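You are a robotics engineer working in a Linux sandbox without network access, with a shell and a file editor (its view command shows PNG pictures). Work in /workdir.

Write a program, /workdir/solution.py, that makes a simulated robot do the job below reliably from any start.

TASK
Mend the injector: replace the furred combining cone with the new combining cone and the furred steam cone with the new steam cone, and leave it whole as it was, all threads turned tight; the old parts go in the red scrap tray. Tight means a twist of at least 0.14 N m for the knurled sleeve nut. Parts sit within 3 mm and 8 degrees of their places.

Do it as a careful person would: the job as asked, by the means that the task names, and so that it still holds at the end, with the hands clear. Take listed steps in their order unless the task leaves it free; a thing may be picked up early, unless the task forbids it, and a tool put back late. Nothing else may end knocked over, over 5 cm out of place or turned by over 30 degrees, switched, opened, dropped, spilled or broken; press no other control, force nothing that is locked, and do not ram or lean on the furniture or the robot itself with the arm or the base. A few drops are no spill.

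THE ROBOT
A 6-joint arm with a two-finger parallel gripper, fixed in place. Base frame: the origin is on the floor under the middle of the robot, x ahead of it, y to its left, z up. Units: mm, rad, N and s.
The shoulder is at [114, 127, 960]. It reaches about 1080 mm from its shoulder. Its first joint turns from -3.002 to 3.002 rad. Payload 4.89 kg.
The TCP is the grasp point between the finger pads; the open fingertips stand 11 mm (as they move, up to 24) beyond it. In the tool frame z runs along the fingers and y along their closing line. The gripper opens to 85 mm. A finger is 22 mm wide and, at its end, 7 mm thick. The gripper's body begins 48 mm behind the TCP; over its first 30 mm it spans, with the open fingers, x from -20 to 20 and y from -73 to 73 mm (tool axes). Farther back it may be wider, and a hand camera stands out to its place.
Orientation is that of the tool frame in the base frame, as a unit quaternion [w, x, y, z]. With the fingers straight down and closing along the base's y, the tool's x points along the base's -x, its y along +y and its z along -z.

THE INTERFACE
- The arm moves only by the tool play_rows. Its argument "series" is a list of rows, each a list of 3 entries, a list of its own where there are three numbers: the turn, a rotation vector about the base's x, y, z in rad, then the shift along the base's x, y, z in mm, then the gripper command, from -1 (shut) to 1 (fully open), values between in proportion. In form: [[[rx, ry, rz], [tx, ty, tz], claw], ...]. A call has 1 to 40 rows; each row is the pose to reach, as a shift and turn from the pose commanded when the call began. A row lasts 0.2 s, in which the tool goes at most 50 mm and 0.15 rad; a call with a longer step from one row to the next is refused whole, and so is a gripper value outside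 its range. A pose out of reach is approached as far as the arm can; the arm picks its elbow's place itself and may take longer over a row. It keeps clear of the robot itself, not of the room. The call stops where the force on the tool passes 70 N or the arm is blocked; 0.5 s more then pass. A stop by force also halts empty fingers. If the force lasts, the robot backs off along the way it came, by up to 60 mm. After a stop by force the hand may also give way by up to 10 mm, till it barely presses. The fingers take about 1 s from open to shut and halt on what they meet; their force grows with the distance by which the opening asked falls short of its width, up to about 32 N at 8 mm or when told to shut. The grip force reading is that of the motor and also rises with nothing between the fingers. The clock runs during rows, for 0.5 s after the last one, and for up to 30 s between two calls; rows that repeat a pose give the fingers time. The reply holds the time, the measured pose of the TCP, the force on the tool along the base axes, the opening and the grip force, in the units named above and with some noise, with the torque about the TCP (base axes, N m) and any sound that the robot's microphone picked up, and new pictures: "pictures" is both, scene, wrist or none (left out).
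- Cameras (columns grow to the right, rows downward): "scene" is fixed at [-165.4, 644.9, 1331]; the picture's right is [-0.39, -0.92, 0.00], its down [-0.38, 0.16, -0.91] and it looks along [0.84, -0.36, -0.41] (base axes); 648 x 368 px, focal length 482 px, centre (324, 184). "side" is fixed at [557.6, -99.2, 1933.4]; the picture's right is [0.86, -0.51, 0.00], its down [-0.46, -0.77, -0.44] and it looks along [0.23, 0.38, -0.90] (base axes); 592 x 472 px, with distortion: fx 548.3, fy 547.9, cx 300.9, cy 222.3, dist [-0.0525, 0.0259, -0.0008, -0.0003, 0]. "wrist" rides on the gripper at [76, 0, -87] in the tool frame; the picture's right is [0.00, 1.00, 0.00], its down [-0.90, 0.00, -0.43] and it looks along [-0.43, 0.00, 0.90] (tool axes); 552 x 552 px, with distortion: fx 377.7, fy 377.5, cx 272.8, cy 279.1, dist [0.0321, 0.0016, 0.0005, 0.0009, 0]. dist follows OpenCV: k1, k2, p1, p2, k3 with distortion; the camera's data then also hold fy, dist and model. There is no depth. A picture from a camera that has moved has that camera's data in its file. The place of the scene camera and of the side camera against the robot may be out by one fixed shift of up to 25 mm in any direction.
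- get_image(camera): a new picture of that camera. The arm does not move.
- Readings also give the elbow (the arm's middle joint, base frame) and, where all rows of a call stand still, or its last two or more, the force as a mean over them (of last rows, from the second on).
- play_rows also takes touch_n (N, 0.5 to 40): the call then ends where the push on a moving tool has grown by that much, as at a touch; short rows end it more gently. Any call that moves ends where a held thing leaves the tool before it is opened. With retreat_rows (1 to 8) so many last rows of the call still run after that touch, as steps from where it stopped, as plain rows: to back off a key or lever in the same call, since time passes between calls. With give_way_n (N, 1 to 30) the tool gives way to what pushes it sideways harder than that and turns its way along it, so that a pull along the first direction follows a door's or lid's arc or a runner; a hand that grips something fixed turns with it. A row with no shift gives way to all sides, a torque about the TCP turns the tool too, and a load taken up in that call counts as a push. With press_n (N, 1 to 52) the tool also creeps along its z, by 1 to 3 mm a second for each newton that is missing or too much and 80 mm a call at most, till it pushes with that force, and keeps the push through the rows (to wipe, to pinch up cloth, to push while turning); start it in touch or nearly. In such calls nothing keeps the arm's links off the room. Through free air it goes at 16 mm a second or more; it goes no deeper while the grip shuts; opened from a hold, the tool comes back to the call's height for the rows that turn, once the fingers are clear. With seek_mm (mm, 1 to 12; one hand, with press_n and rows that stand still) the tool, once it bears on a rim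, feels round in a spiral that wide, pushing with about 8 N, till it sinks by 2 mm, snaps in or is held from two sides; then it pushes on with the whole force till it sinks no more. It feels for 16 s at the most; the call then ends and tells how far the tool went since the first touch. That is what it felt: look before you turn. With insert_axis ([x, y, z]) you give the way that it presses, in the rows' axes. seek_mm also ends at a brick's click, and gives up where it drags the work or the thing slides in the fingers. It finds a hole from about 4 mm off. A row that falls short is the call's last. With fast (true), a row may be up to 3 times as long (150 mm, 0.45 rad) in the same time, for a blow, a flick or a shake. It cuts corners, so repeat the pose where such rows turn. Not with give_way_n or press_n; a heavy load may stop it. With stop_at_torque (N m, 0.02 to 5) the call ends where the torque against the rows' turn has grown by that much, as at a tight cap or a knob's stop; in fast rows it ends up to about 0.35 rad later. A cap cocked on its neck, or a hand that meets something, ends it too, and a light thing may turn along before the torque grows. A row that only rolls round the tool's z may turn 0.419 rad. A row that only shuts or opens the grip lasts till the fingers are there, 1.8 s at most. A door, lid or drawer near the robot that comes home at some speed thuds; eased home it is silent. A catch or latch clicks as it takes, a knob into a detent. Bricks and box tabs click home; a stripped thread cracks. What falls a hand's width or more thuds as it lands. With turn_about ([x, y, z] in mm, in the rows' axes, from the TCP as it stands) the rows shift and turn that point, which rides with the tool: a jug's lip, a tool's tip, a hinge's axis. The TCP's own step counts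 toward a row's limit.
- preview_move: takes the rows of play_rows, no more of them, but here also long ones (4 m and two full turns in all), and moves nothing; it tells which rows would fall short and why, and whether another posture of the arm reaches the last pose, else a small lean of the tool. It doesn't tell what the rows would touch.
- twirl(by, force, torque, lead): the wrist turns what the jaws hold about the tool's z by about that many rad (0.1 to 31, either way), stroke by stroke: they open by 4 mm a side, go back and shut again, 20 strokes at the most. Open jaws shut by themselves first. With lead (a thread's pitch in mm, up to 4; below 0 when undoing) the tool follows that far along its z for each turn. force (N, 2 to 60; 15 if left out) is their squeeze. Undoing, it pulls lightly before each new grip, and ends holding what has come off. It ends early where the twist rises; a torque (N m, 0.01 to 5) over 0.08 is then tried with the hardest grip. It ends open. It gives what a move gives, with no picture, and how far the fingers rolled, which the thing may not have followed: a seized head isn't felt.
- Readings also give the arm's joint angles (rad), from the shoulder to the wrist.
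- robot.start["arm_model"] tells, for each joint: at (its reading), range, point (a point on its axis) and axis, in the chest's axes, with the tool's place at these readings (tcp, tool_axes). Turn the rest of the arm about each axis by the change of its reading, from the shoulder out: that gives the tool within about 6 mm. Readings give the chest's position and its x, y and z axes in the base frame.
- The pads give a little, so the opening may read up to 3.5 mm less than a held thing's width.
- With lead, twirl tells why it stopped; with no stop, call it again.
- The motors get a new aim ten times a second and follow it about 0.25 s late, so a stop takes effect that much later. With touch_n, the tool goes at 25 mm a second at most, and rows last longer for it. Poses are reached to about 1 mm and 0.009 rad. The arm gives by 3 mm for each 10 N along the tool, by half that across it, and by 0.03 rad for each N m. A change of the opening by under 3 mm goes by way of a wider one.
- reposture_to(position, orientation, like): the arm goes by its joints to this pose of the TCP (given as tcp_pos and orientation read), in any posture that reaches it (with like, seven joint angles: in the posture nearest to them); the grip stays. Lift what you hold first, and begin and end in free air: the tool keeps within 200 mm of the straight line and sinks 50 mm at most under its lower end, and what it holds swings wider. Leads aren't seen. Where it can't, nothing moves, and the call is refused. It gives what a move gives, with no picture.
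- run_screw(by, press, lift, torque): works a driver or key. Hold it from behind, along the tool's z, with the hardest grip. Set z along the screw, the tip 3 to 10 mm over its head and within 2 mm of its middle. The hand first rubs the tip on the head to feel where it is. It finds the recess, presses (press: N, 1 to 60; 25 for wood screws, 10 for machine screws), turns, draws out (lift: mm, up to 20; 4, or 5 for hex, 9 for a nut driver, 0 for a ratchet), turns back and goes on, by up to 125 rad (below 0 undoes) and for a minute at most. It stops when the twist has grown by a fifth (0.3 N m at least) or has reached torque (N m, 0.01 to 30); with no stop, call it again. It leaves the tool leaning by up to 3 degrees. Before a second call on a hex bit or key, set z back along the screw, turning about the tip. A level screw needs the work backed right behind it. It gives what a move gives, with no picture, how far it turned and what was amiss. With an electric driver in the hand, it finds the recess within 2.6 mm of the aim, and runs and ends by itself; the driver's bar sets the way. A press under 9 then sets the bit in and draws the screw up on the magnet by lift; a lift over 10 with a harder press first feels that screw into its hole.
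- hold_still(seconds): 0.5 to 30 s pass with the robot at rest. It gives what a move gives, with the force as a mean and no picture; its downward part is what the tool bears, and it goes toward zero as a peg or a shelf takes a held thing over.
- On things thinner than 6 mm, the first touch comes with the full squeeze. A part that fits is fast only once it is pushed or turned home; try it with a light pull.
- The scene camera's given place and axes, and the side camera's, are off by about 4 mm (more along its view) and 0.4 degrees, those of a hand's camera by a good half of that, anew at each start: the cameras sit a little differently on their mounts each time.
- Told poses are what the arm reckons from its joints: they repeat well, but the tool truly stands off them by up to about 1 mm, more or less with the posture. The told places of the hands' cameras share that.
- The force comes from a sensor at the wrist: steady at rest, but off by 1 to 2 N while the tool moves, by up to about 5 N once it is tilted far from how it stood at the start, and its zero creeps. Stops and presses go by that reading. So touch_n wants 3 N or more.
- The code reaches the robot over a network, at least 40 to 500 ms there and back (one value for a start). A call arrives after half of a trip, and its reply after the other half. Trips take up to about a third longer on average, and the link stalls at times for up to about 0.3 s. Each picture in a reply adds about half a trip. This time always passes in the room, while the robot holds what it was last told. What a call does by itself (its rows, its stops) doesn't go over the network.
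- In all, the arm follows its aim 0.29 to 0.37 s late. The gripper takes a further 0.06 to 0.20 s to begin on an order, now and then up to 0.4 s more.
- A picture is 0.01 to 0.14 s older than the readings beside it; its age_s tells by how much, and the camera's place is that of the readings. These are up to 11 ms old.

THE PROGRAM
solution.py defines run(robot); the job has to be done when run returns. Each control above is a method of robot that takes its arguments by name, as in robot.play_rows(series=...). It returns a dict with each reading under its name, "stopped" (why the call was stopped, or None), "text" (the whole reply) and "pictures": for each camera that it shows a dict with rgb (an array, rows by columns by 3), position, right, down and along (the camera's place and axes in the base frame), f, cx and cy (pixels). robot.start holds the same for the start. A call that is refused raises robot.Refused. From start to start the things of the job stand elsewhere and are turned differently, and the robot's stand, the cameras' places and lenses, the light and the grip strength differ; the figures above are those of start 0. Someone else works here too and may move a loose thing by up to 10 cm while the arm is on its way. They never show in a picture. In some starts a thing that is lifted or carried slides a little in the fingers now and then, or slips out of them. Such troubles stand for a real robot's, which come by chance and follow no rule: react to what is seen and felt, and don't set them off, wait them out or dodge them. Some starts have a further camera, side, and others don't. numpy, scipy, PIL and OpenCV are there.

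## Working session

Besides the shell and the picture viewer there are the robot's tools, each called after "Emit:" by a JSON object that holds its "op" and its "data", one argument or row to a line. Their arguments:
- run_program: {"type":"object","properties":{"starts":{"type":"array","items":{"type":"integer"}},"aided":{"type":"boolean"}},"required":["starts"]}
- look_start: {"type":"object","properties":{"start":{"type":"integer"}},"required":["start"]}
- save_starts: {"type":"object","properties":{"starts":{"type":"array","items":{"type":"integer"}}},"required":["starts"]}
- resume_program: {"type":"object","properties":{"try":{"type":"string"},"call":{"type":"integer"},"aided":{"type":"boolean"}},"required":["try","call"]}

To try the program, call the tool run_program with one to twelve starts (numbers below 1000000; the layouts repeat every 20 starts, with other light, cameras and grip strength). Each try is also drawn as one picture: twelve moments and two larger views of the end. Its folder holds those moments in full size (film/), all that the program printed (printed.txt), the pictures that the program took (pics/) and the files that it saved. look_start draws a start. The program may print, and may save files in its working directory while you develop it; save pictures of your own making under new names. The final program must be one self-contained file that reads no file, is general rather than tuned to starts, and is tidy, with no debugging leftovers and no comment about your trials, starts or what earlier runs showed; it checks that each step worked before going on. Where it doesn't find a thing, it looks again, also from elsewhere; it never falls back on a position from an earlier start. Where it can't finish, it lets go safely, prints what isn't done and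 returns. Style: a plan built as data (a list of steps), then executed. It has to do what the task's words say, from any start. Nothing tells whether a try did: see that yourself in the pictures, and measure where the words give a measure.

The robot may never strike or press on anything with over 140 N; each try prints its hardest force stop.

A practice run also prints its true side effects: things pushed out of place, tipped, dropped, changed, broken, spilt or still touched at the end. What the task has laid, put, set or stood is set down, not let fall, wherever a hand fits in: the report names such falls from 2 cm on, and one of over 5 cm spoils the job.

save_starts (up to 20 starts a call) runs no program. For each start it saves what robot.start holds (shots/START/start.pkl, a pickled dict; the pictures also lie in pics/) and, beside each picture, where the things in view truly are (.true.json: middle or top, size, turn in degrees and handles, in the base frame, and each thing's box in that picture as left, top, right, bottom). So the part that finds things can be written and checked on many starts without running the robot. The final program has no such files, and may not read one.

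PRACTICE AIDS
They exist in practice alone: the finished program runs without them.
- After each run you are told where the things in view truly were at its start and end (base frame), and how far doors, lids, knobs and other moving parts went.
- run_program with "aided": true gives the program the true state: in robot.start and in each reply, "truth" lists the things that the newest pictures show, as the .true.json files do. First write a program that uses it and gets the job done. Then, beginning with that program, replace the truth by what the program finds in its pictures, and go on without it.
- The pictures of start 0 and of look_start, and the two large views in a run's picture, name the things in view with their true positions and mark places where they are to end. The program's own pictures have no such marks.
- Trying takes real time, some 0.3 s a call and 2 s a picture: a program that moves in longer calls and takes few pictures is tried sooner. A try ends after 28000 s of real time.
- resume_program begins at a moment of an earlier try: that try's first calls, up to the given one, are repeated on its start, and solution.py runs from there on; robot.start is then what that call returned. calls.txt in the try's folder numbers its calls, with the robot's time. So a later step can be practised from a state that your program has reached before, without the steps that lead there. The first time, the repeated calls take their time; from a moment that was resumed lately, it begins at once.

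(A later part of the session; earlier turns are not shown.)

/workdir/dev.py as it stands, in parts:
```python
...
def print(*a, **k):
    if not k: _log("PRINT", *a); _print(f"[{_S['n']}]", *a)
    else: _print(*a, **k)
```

```bash
cd /workdir && ls runs/025_start49/pics | grep png | head -60 | tr '\n' ' '; cat > t58.py <<'EOF'
import re,glob,numpy as np
out=[]
for f in sorted(glob.glob('runs/*/log.txt')):
    if int(f[5:8])<14: continue
    goal=None;name=None
    for l in open(f):
        m=re.match(r'== pick \(, ([a-z ]+),',l)
        if m: name=m[1]
        m=re.match(r'== set_down \(, <\[(.*?)\]',l)
        if m: goal=np.array(m[1].split(),float); continue
        if 'INJECTED' in l or 'PRINT' in l: goal=None
        if goal is not None and 'STOP' in l and 'touch_n' in l:
            z=float(re.search(r'<\[(.*?)\]',l)[1].split()[2]); out.append((round(z-goal[2],1),f[5:-8],name,l.split()[0])); goal=None
print(len(out)); out.sort(reverse=True)
for o in out[:22]: print(o)
for f in sorted(glob.glob('runs/*/log.txt')):
    if int(f[5:8])<14: continue
    last=None
    for l in open(f):
        m=re.search(r'TRUE HOLD middle \[(.*?)\] believed \[(.*?)\] tilt (\S+) believed (\S+)',l)
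        if m:
            d=np.array(m[1].split(),float)-np.array(m[2].split(),float)
            if (np.linalg.norm(d)>3.5 or abs(float(m[3])-float(m[4]))>6): print(f[5:-8],d.round(1),m[3],m[4])
EOF
python3 t58.py
```

```text
000_scene.png 000_side.png 000_wrist.png 003_wrist.png 006_wrist.png 008_wrist.png 011_wrist.png 014_wrist.png 016_wrist.png 019_wrist.png 021_wrist.png 025_wrist.png 028_wrist.png 030_wrist.png 033_wrist.png 036_wrist.png 038_wrist.png 047_wrist.png 049_wrist.png 052_wrist.png 055_wrist.png 057_wrist.png 060_wrist.png 064_wrist.png 117_wrist.png 119_wrist.png 122_wrist.png 124_wrist.png 126_wrist.png 133_wrist.png 136_wrist.png 138_wrist.png 140_wrist.png 142_wrist.png 149_wrist.png 151_wrist.png 154_wrist.png 156_wrist.png 158_wrist.png 165_wrist.png 167_wrist.png 169_wrist.png 172_wrist.png 174_wrist.png 181_wrist.png 183_wrist.png 185_wrist.png 187_wrist.png 189_wrist.png 196_wrist.png 198_wrist.png 200_wrist.png 203_wrist.png 205_wrist.png 212_wrist.png 214_wrist.png 216_wrist.png 218_wrist.png 220_wrist.png 231_wrist.png 178
(np.float64(4.0), '018_start21', 'sleeve nut', '94')
(np.float64(3.3), '020_start39', 'sleeve nut', '122')
(np.float64(3.2), '020_start34', 'sleeve nut', '323')
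(np.float64(2.6), '018_start22', 'sleeve nut', '88')
(np.float64(2.4), '020_start37', 'furred combining cone', '193')
(np.float64(2.3), '022_start37', 'sleeve nut', '110')
(np.float64(2.1), '024_start28', 'sleeve nut', '206')
(np.float64(2.1), '024_start26', 'sleeve nut', '386')
(np.float64(1.9), '023_start27', 'new combining cone', '215')
(np.float64(1.6), '023_start22', 'sleeve nut', '122')
(np.float64(1.5), '022_start35', 'new combining cone', '257')
(np.float64(1.5), '020_start34', 'sleeve nut', '126')
(np.float64(1.4), '024_start36', 'sleeve nut', '330')
(np.float64(1.3), '020_start37', 'new steam cone', '245')
(np.float64(1.2), '022_start35', 'sleeve nut', '335')
(np.float64(1.1), '024_start33', 'new steam cone', '356')
(np.float64(1.0), '022_start40', 'new combining cone', '262')
(np.float64(0.9), '024_start26', 'new combining cone', '273')
(np.float64(0.9), '022_start32', 'sleeve nut', '339')
(np.float64(0.9), '021_start35', 'furred combining cone', '191')
(np.float64(0.9), '021_start29', 'new combining cone', '281')
(np.float64(0.9), '018_start29', 'furred combining cone', '119')
015_start17 [ 0.2 -0.8 -0.3] 98 90
015_start17 [-11.1  -0.1   0.2] 98 90
015_start17 [-11.9  -0.6  -0.4] 87 78
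015_start17 [-10.9  -0.4   0.1] 100 90
015_start17 [-11.2  -0.1  -0.4] 87 78
015_start17 [-11.2  -0.2   0.2] 100 90
015_start17 [-12.1  -0.   -0.4] 100 91
015_start17 [-11.9  -0.3   0.4] 68 59
015_start17 [-10.8   0.5   0. ] 99 90
015_start17 [-11.4  -0.6   0.2] 99 90
015_start17 [-11.4  -0.6  -0.3] 87 78
015_start17 [-11.6   0.3   0. ] 99 90
015_start17 [-11.2  -0.7   0.1] 87 78
015_start17 [-11.   -0.1  -0.3] 99 90
015_start17 [-11.4  -0.4  -0.1] 99 90
015_start17 [-11.5  -0.   -0.4] 67 59
015_start17 [-11.5  -0.   -0.1] 99 90
015_start17 [-2.2  0.2 -0.3] 104 77
015_start17 [-3.  -0.3 -0.6] 105 77
015_start17 [-2.8  0.  -0.1] 123 58
015_start17 [-2.1 -0.4 -2.4] 173 0
015_start4 [-1.8  0.1 -1. ] 178 0
015_start4 [-4.4 -0.3 -1.1] 176 0
015_start4 [-3.7 -0.  -2.1] 179 0
015_start4 [-3.7 -0.1 -2. ] 167 13
015_start4 [-3.8  0.  -2.3] 180 0
015_start4 [-3.8 -0.4 -1.7] 168 12
015_start4 [-4.4  0.1 -1.7] 180 0
015_start4 [-3.8  0.  -1.5] 180 0
015_start4 [-3.6 -0.2 -1.7] 149 32
015_start4 [-4.4  0.2 -1.6] 180 0
015_start4 [-3.6 -0.5 -2.4] 177 0
015_start4 [-4.1  0.  -2.3] 169 13
015_start4 [-3.6  0.2 -1.9] 178 0
015_start4 [-3.7  0.  -2.7] 170 13
015_start4 [-3.7 -0.2 -2.3] 178 0
015_start4 [-3.5  0.  -2.2] 178 0
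015_start4 [-3.7 -0.5 -1.9] 151 32
015_start4 [-4.  -0.4 -2.5] 178 0
017_start51 [-2.1 -0.4  1.3] 177 0
017_start51 [-1.6 -0.3  1.2] 170 13
017_start51 [-1.7 -0.8  0.7] 177 0
017_start51 [-2.4 -0.5  1.7] 170 13
017_start51 [-1.4 -0.8  4. ] 178 0
021_start35 [-0.1  0.1  1.9] 79 90
022_start32 [0.8 0.8 0.4] 75 90
022_start35 [-0.2 -0.4  0.7] 78 90
```

```bash
cd /workdir && ls && md5sum solution.py final_a.py && wc -l src/* && cat src/6_job.py
```

```text
a.out
b.out
body.py
build.sh
cases.pkl
cases2.pkl
dev.py
dev_020.py
e1.py
e2.py
e3.py
e4.py
e5.py
e6.py
e7.py
e8.py
e9.py
exp_t.py
fault.py
fault2.py
fault3.py
fault4.py
final_a.py
lg
o0.txt
o1.txt
off.py
p1.py
p2.py
pics
probe.py
runs
shots
solution.py
src
src_017
src_020
src_022
src_024
start0
t1.py
t2.py
t20.out
t20.py
t21.py
t22.py
t23.py
t24.py
t25.py
t26.py
t27.py
t28.py
t29.py
t3.py
t30.py
t31.py
t32.py
t33.py
t34.py
t35.py
t36.py
t37.py
t38.py
t4.py
t40.py
t41.py
t42.py
t43.py
t44.py
t45.py
t46.py
t47.py
t5.py
t50.py
t51.py
t52.py
t52_0.out
t52_1.out
t53.py
t54.py
t55.py
t56.py
t57.py
t58.py
t6.py
t7.py
tools.py
unused.py
viz
xlib.py
fbe35c603a78698c20a4bdc9221e6052  solution.py
fbe35c603a78698c20a4bdc9221e6052  final_a.py
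  285 src/1_model.py
  381 src/2_vision.py
  126 src/3_bench.py
  159 src/4_arm.py
  189 src/5_planner.py
  412 src/6_job.py
   40 src/7_plan.py
 1592 total
# ---------------------------------------------------------------- the job

class Job:
    """What is known of the work, and the actions that the plan is made of."""

    def __init__(self, robot):
        self.arm, self.reach = Arm(robot), Reach(robot.start)
        self.start = self.arm.tool
        self.pictures = robot.start["pictures"]
        self.optics = Optics(self.pictures["wrist"])
        self.bench = self.planner = None
        self.injector = None  # the foot of its axis
        self.stack = [BODY, OLD_COMBINING, OLD_STEAM, NUT]
        self.poses = {}       # of the loose parts, as last seen or put down
        self.fallen_in = set()
        self.balked = None    # the last grip, if it failed
        self.surveys = 0

    # ------------------------------------------------------------ moving and looking

    def go(self, goal):
        if self.planner:
            self.arm.follow(self.planner.route(goal))
        else:
            self.arm.follow(path_through([self.reach.blendable(self.arm.tool), self.reach.blendable(goal)]))

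    def rise(self):
        if stopped := self.arm.slide_to(self.reach.above(self.arm.tool, HOVER), 8):
            raise Mishap(f"lifting was stopped ({stopped})")

    def look(self, goal=None):
        if goal is not None:
            self.go(goal)
        picture = self.arm.picture()
        return View(picture, self.arm.tool, self.arm.opening, self.optics)

    def adopt(self, bench):
        self.bench, self.planner = bench, Planner(self.arm, self.reach, bench)
        foot = bench.slabs[BASE].centre
        if self.injector is None or np.linalg.norm(foot - self.injector) > 5:
            self.injector = foot
        for part, pose in self.poses.items():
            self.note(part, pose)

    def survey(self, centre, height):
        """Views of the bench from a row of stations high over it; each survey stands somewhere else."""
        along = (0, 65, -65)[self.surveys % 3]
        self.surveys += 1
        distance = np.hypot(*centre[:2])
        stations = []
        for offset, lean in ((260, 0), (130, 0.22), (0, 0), (-130, 0.22), (-260, 0)):
            yaw = heading(centre) + (offset + along) / distance
            place = min(distance - 90, 760) * level(yaw) + UP * (height + TALL + 45)
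            stations.append(ToolPose(place, tool_axes(yaw, lean)))
        if not self.arm.load:
            self.arm.set_opening(0)
        if heading(self.arm.tool.tcp) < heading(centre):
            stations.reverse()
        return [self.look(station) for station in stations]

    def map_afresh(self):
        self.rise()
        self.adopt(Bench(self.survey(self.injector, self.bench.height), self.injector, self.bench.height, self.bench))

    def spot_face(self, view, shape, guess, reach):
        spot, clarity = spot_rings(view, shape, guess, reach)
        if clarity < LEAST_CLARITY:
            raise Mishap("a part is no longer where it was")
        return spot

    def sight_injector(self):
        """Look down on the top of the injector, and follow it if it has shifted."""
        face = self.injector + UP * self.bench.top
        self.arm.set_opening(45)
        view = self.look(ToolPose(face + UP * HOVER, tool_axes(heading(face))))
        spot = self.spot_face(view, self.stack[-1].shape, face, 6)
        if np.linalg.norm(spot - face) > 1.5:
            self.injector = self.injector + spot - face

    def feel_top(self, highest, force=None):
        """Touch the top of the injector with shut fingers, and press on it if asked; gives its z."""
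        self.arm.set_opening(0)
        tips = straight_hold(0, 0)
        goal = self.planner.upright(tips, self.injector + UP * highest)
        self.go(self.reach.above(goal, 12))
        if not self.arm.feel_to(shifted(goal, -UP * min(highest - CASTING.seat + 4, 62)), 1.5):
            raise Mishap("the injector is no longer where it was")
        height = held_pose(self.arm.tool, tips).at[2]
        if force:
            self.arm.press(force)
            self.arm.slide_to(shifted(self.arm.tool, UP * 6), 3)
            self.arm.feel_to(shifted(self.arm.tool, -UP * 12), 1.5)
            height = held_pose(self.arm.tool, tips).at[2]
        self.rise()
        return height

    def note(self, part, pose):
        """Enter a loose part in the map."""
        radius = part.shape.radius if is_on_end(pose) else part.shape.length / 2
        self.poses[part] = pose
        self.bench.forget_loose(middle(part.shape, pose), part.shape.length / 2)
        self.bench.loose.append(Post(crest(part.shape, pose), radius + 1))

    def others(self, part):
        return self.bench.fixtures + [(other.shape, pose) for other, pose in self.poses.items() if other is not part]

    def inspect(self, part, spot):
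        """The exact pose of the part near a spot, or None if something else lies there."""
        views = [self.look(goal) for goal in self.planner.vantages(spot, 3)]
        floors, others = self.bench.floors(spot), self.others(part)
        pose, overlap = fit_part(views, part, spot, floors, others)
        accounted_for = (part, *self.poses, *self.stack)
        rivals = [rival for rival in PARTS if rival.colour == part.colour and rival not in accounted_for]
        least = LEAST_OVERLAP - 0.1 * (floors.max() >= self.bench.height + BASE.height)  # brass mirrors the blue base
        if overlap < max([least] + [fit_part(views, rival, spot, floors, others)[1] for rival in rivals]):
            return None
        if part is NUT:
            pose = right_way_round(views, pose)
        if is_upright(pose):
            spots = [spot_rings(view, part.shape, pose.at, 3)[0] for view in views]
            face, miss = triangulate(views, spots, pose.at[2], 0.5)
            pose = Pose(face, -UP) if miss < 1 else pose
        return pose

    def likely_spots(self, part):
        """The survey's patches of the part's colour that may be the part, the likeliest first."""
        rated, others = [], self.others(part)
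        for spot in self.bench.spots(part.colour, others):
            overlap = fit_part(self.bench.views, part, spot, self.bench.floors(spot), others)[1]
            if overlap > 0.2:
                rated.append((overlap - np.linalg.norm(spot - self.injector) / 1000, spot))
        return [spot for _, spot in sorted(rated, key=lambda rating: -rating[0])]

    def on_injector(self, part):
        return part is self.stack[-1] or self.bench.top > self.stack[-1].shape.seat + 4

    def locate(self, part):
        """The pose of a part that is on the injector, where it was last, or among the survey's patches."""
        if self.on_injector(part):
            return Pose(self.injector + UP * self.bench.top, -UP)
        known = self.poses.pop(part, None)
        for spot in [middle(part.shape, known)] if known else self.likely_spots(part)[:4]:
            if pose := self.inspect(part, spot):
                self.note(part, pose)
                return pose
        raise Mishap(f"the {part.name} was not found")

    # ------------------------------------------------------------ handling parts

    def last_look(self, part, pose):
        """Make sure from right over a standing part that it is still there, and correct its place."""
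        tool = self.arm.tool
        if not is_upright(pose) or self.bench.sight_room(tool.tcp + tool.axes @ self.arm.eye, pose.at) < 0:
            return pose
        return Pose(self.spot_face(self.look(), part.shape, pose.at, 6), pose.axis)

    def close_on(self, part, pose, grasp):
        """Come down round a part and shut the fingers; gives the hold."""
        self.balked = grasp
        if self.arm.feel_to(shifted(grasp, UP * 4), 4) or self.arm.feel_to(grasp, 1.5):
            if self.arm.tool.tcp[2] > grasp.tcp[2] + 3:
                raise Mishap(f"the fingers met something on the way to the {part.name}")
            self.arm.slide_to(shifted(self.arm.tool, UP * 1.5), 1.5)
        hold = hold_of(self.arm.tool, part.shape, pose)
        self.arm.set_opening(0)
        if not self.arm.spans(hold, 1.8):
            self.arm.set_opening(max(hold.jaws, self.arm.opening + 6))
            raise Mishap(f"the fingers did not close on the {part.name}")
        self.balked = None
        return hold

    def drag_clear(self, shape, pose):
        """Drag a part out of a corner under the shut fingertips."""
        start, stroke = self.planner.stroke(shape, pose)
        self.arm.set_opening(0)
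        self.go(self.reach.above(start, HOVER))
        if not self.arm.feel_to(shifted(start, UP * 4), 4) and self.arm.feel_to(shifted(start, -UP * 6), 1.5):
            self.arm.play([(np.zeros(3), stroke * share - UP * 1.2) for share in np.linspace(0, 1, 12)])

    def pick(self, part, seen, most_cant):
        shape, threaded = part.shape, part is NUT and self.on_injector(part)
        self.poses.pop(part, None)
        if threaded:
            grasp = self.planner.upright(straight_hold(shape.width, shape.depths[0]), seen.at, STROKE)
        else:
            grasp = self.planner.grasp(shape, seen, most_cant, self.balked)
        if grasp is None:
            self.drag_clear(shape, seen)
            raise Mishap(f"there was no room for the fingers round the {part.name}")
        self.arm.set_opening(hold_of(grasp, shape, seen).jaws)
        self.go(self.reach.above(grasp, HOVER))
        pose = self.last_look(part, seen)
        hold = self.close_on(part, pose, shifted(grasp, pose.at - seen.at))
        if threaded:
            self.injector = self.injector + pose.at - seen.at
            self.undo_thread()
        self.arm.load = Load(part, hold)
        self.bench.forget_loose(middle(shape, pose), shape.length / 2)
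        if part is self.stack[-1]:
            self.stack.pop()
        self.bench.top = self.stack[-1].shape.seat
        self.rise()

    def feel_axis(self):
        """The gripped nut centres the hand on the injector's axis, along the line on which the fingers close."""
        closing = self.arm.tool.axes[:, 1] * (1, 1, 0)
        self.injector = self.injector + closing * ((self.arm.tool.tcp - self.injector) @ closing)

    def turn_nut(self, height, angle, rows, **options):
        """Turn the gripped nut, following its thread from a height; gives why it stopped, or None."""
        self.feel_axis()
        stopped = self.arm.roll(np.append(self.injector[:2], height), angle, angle * THREAD_LEAD, rows, **options)
        self.feel_axis()
        return stopped

    def grip_anew(self, height, angle):
        """Let go of the nut, wind the hand back by an angle and grip again at a height."""
        self.arm.set_opening(SLEEVE.width + JAW_GAP + 2)
        self.arm.roll(np.append(self.injector[:2], height), angle, 0, int(abs(angle) / 0.38) + 2)
        self.arm.set_opening(0)

    def undo_thread(self):
        """Unscrew the gripped nut until a light pull lifts it."""
        height = self.arm.tool.tcp[2]
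        if self.bench.top > SLEEVE.seat + 2 and self.arm.gives_to_pull():
            return
        for _ in range(MOST_STROKES):
            self.turn_nut(height, STROKE, 16)
            if self.arm.gives_to_pull():
                return
            height += STROKE * THREAD_LEAD
            self.grip_anew(height, -STROKE)
        self.arm.set_opening(SLEEVE.width + JAW_GAP)
        raise Mishap("the sleeve nut does not come off")

    def tighten_thread(self):
        """Screw the gripped nut down until it is snug and has then stopped two slow turns; tells whether it has."""
        height, unwound, stops = self.arm.tool.tcp[2], self.reach.posture(self.arm.tool).roll, 0
        for _ in range(MOST_STROKES):
            angle, torque = (0.58, TIGHT_TORQUE) if stops else (STROKE, SNUG_TORQUE)
            stops = stops + 1 if self.turn_nut(height - SCREWING_PUSH, -angle, 40, stop_at_torque=torque) else 0
            if stops == 3:
                self.turn_nut(height - SCREWING_PUSH, -LAST_NIP, 8)
                return True
            self.grip_anew(height, self.reach.posture(self.arm.tool).roll - unwound)
        return False

    def lower(self, goal, margin):
        """Bring the held part over a goal and down until it bears, slowly over the last stretch."""
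        self.go(self.reach.above(goal, HOVER))
        if not (self.arm.feel_to(shifted(goal, UP * margin), 4) or self.arm.feel_to(shifted(goal, -UP * 8), 1.5)):
            raise Mishap(f"the {self.arm.load.part.name} met nothing to rest on")

    def release(self):
        self.arm.set_opening(self.arm.load.hold.jaws)
        self.rise()

    def set_down(self, goal):
        part, hold = self.arm.load
        self.lower(goal, 14)
        if self.arm.tool.tcp[2] > goal.tcp[2] + 14:
            raise Mishap(f"something is in the way of the {part.name}")
        self.note(part, held_pose(goal, hold))
        self.release()

    def put_aside(self):
        self.set_down(self.planner.placement(self.planner.spare_spots(24)))

    def take(self, part, most_cant):
        """Get the part into the hand at no more than this cant, setting it down in between if need be."""
        for _ in range(4):
            self.pick(part, self.locate(part), most_cant)
            if self.arm.load.hold.cant <= most_cant:
                return
            self.put_aside()
        raise Mishap(f"the {part.name} could not be gripped the right way round")

    def bring_onto_injector(self, part, most_cant, way_in, sweep=0.0):
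        """Fetch the part and press it lightly onto the injector; if it was left there askew, start afresh."""
        if self.on_injector(part):
            self.park(part)
        self.sight_injector()
        self.take(part, most_cant)
        goal = self.planner.upright(self.arm.load.hold, self.injector + UP * part.shape.seat, sweep)
        self.lower(goal, way_in + 8)
        self.arm.press(SEATING_FORCE)
        if self.arm.tool.tcp[2] > goal.tcp[2] + way_in - 2:
            self.arm.press(SEATING_FORCE, seek_mm=4)
        if self.arm.tool.tcp[2] > goal.tcp[2] + way_in - 2:
            raise Mishap(f"the {part.name} does not go on")

    def draw_nearer(self):
        """Slide the injector a little towards the robot, from the very end of the arm's reach."""
        pose = Pose(self.injector + UP * CASTING.seat, -UP)
        grasp = self.planner.grasp(CASTING, pose, np.pi)
        if grasp is None:
            raise Mishap("the injector is out of reach")
        self.arm.set_opening(CASTING.width + 2 * JAW_GAP)
        self.go(self.reach.above(grasp, HOVER))
        if self.arm.feel_to(grasp, 4):
            raise Mishap(f"the fingers met something on the way to the {BODY.name}")
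        self.arm.set_opening(0)
        inward = -level(heading(self.injector - self.reach.origin))
        self.arm.play([(np.zeros(3), 4 * UP + distance * inward) for distance in range(0, 41, 4)])
        self.arm.set_opening(CASTING.width + 2 * JAW_GAP)
        self.map_afresh()

    def check_seated(self, part, force=None):
        self.bench.top = part.shape.seat
        self.bench.top = self.feel_top(part.shape.seat + 10, force) - self.bench.height
        if abs(self.bench.top - part.shape.seat) > 1.5:
            raise Mishap(f"the {part.name} sits {self.bench.top - part.shape.seat:+.1f} mm off its seat")
        self.stack.append(part)

    # ------------------------------------------------------------ steps

    def find_bench(self):
        """Look out over the room, first where the scene camera points, until tray and injector show."""
        camera = self.pictures["scene"]
        aim = heading(np.array(camera["position"]) + 1100 * np.array(camera["along"]))
        self.arm.set_opening(0)
        views, area, heights = [], Area(np.zeros(3), 1300, 5), self.start.tcp[2] - np.arange(180, 520, 7)
        for turn in (0.05, 0.25, 0.45, 0.7, -0.2, -0.5, -0.8, -1.1, 1.0, 1.3, 1.6):
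            yaw = np.clip(aim + turn, -2.5, 2.5)
            views.append(self.look(ToolPose(620 * level(yaw) + UP * (self.start.tcp[2] + 60), tool_axes(yaw, 0.3))))
            height = len(views) > 2 and find_bench_height(views, area, heights)
            if height and (base := find_slab(views, BASE, area, height)):
                views = self.survey(base.centre, height + 10)
                height = find_bench_height(views, Area(base.centre, 480, 3), height + np.arange(-42, 43, 3)) or height
                return self.adopt(Bench(views, base.centre, height))
        raise Mishap("the injector and the scrap tray were not found")

    def calibrate(self):
        """Learn the camera's mount and the bench's height by viewing and touching the sleeve nut."""
        face, outward = self.injector + UP * SLEEVE.seat, heading(self.injector)
        views, spots = [], []
        self.arm.set_opening(45)
        stations = ((0, 110, 50), (1.5, 100, 40), (1.5, 50, 10), (0, 50, 10), (-1.5, 50, 10), (-1.5, 100, 40))
        for turn, height, inward in stations:
            views.append(self.look(ToolPose(face + UP * height - inward * level(outward), tool_axes(outward + turn))))
            spots.append(self.spot_face(views[-1], SLEEVE, face, 16 if len(views) < 3 else 9))
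            face = triangulate(views, spots, face[2], 5)[0]
        pixels = [view.pixels(spot) for view, spot in zip(views, spots)]
        face = solve_mount(views, pixels, face, 20)[0]
        self.injector = face - UP * SLEEVE.seat
        face[2] = self.feel_top(SLEEVE.seat + 8)
        face, misfit = solve_mount(views, pixels, face, 0.2)
        if misfit > 1:
            self.optics.mount[:] = 0
            raise Mishap("the views of the sleeve nut disagree")
        for view in self.bench.views:
            view.place_camera()
        self.injector = face - UP * SLEEVE.seat
        self.adopt(Bench(self.bench.views, self.injector, self.injector[2]))

    def park(self, part):
        self.take(part, np.pi)
        self.put_aside()

    def scrap(self, part):
        """Stand the part in the tray; if it has fallen in there, make one try to set it down properly."""
        pose = self.locate(part)
        if self.bench.in_tray(middle(part.shape, pose)):
            if part in self.fallen_in:
                return
            self.fallen_in.add(part)
        self.pick(part, pose, np.pi)
        goal = self.planner.placement(self.bench.tray_spots())
        spot = middle(part.shape, held_pose(goal, self.arm.load.hold))
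        surroundings = np.append(spot[:2], self.bench.height) + 26 * spokes(UP, 32)
        if self.look(self.reach.above(goal, HOVER)).share("red", surroundings) < 0.6:
            raise Mishap("the scrap tray has been moved")
        self.set_down(goal)
        if self.look().share("furred", spot + grid(*[np.arange(-24, 25, 2)] * 2, [0])) < 0.015:
            raise Mishap(f"the {part.name} does not show in the tray")

    def fit(self, part):
        self.bring_onto_injector(part, MOST_CANT, part.shape.length - part.shape.head)
        self.release()
        self.check_seated(part, SEATING_FORCE)

    def screw_on(self, part):
        self.bring_onto_injector(part, 0.06, 16, -STROKE)
        self.arm.load = None
        tight = self.tighten_thread()
        self.arm.set_opening(part.shape.width + JAW_GAP)
        self.rise()
        if not tight:
            raise Mishap(f"the {part.name} does not come tight")
        self.check_seated(part)

    def withdraw(self):
        """Leave the hand empty and clear of the work."""
        if self.bench:
            self.rise()
            if self.arm.load:
                self.put_aside()
            yaw = heading(self.injector)
            self.go(ToolPose(self.injector - 220 * level(yaw) + UP * (TALL + 20), tool_axes(yaw)))

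    def regroup(self):
        """After a mishap: back off, find out afresh where everything is and empty the hand."""
        if self.bench:
            self.map_afresh()
            if self.arm.load:
                self.put_aside()
            highest = ToolPose(self.injector + UP * (SLEEVE.seat + 34), tool_axes(heading(self.injector)))
            if self.reach.posture(highest).slack < 3:
                self.draw_nearer()
            self.bench.top = self.feel_top(self.stack[-1].shape.seat + 45) - self.bench.height
```

```bash
cd /workdir && ls runs/025_start49 runs/025_start49/pics | head -100; cat runs/025_start49/printed.txt | head -50
```

```text
runs/025_start49:
calls.txt
film
film.png
pics
printed.txt
solution.py

runs/025_start49/pics:
000_scene.json
000_scene.png
000_side.json
000_side.png
000_wrist.json
000_wrist.png
003_wrist.json
003_wrist.png
006_wrist.json
006_wrist.png
008_wrist.json
008_wrist.png
011_wrist.json
011_wrist.png
014_wrist.json
014_wrist.png
016_wrist.json
016_wrist.png
019_wrist.json
019_wrist.png
021_wrist.json
021_wrist.png
025_wrist.json
025_wrist.png
028_wrist.json
028_wrist.png
030_wrist.json
030_wrist.png
033_wrist.json
033_wrist.png
036_wrist.json
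036_wrist.png
038_wrist.json
038_wrist.png
047_wrist.json
047_wrist.png
049_wrist.json
049_wrist.png
052_wrist.json
052_wrist.png
055_wrist.json
055_wrist.png
057_wrist.json
057_wrist.png
060_wrist.json
060_wrist.png
064_wrist.json
064_wrist.png
117_wrist.json
117_wrist.png
119_wrist.json
119_wrist.png
122_wrist.json
122_wrist.png
124_wrist.json
124_wrist.png
126_wrist.json
126_wrist.png
133_wrist.json
133_wrist.png
136_wrist.json
136_wrist.png
138_wrist.json
138_wrist.png
140_wrist.json
140_wrist.png
142_wrist.json
142_wrist.png
149_wrist.json
149_wrist.png
151_wrist.json
151_wrist.png
154_wrist.json
154_wrist.png
156_wrist.json
156_wrist.png
158_wrist.json
158_wrist.png
165_wrist.json
165_wrist.png
167_wrist.json
167_wrist.png
169_wrist.json
169_wrist.png
172_wrist.json
172_wrist.png
174_wrist.json
174_wrist.png
181_wrist.json
181_wrist.png
183_wrist.json
unscrew the sleeve nut and stand it aside: something is in the way of the sleeve nut
unscrew the sleeve nut and stand it aside: something is in the way of the sleeve nut
unscrew the sleeve nut and stand it aside: something is in the way of the sleeve nut
unscrew the sleeve nut and stand it aside: something is in the way of the sleeve nut
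unscrew the sleeve nut and stand it aside: something is in the way of the sleeve nut
unscrew the sleeve nut and stand it aside: something is in the way of the sleeve nut
unscrew the sleeve nut and stand it aside: something is in the way of the sleeve nut
unscrew the sleeve nut and stand it aside: something is in the way of the sleeve nut
take the hand clear: something is in the way of the sleeve nut
take the hand clear: something is in the way of the sleeve nut
take the hand clear: something is in the way of the sleeve nut
take the hand clear: something is in the way of the sleeve nut
take the hand clear: something is in the way of the sleeve nut
take the hand clear: something is in the way of the sleeve nut
take the hand clear: something is in the way of the sleeve nut
take the hand clear: something is in the way of the sleeve nut
Not done: unscrew the sleeve nut and stand it aside; put the furred steam cone in the scrap tray; put the furred combining cone in the scrap tray; fit the new combining cone; fit the new steam cone; screw the sleeve nut on tight; take the hand clear
```

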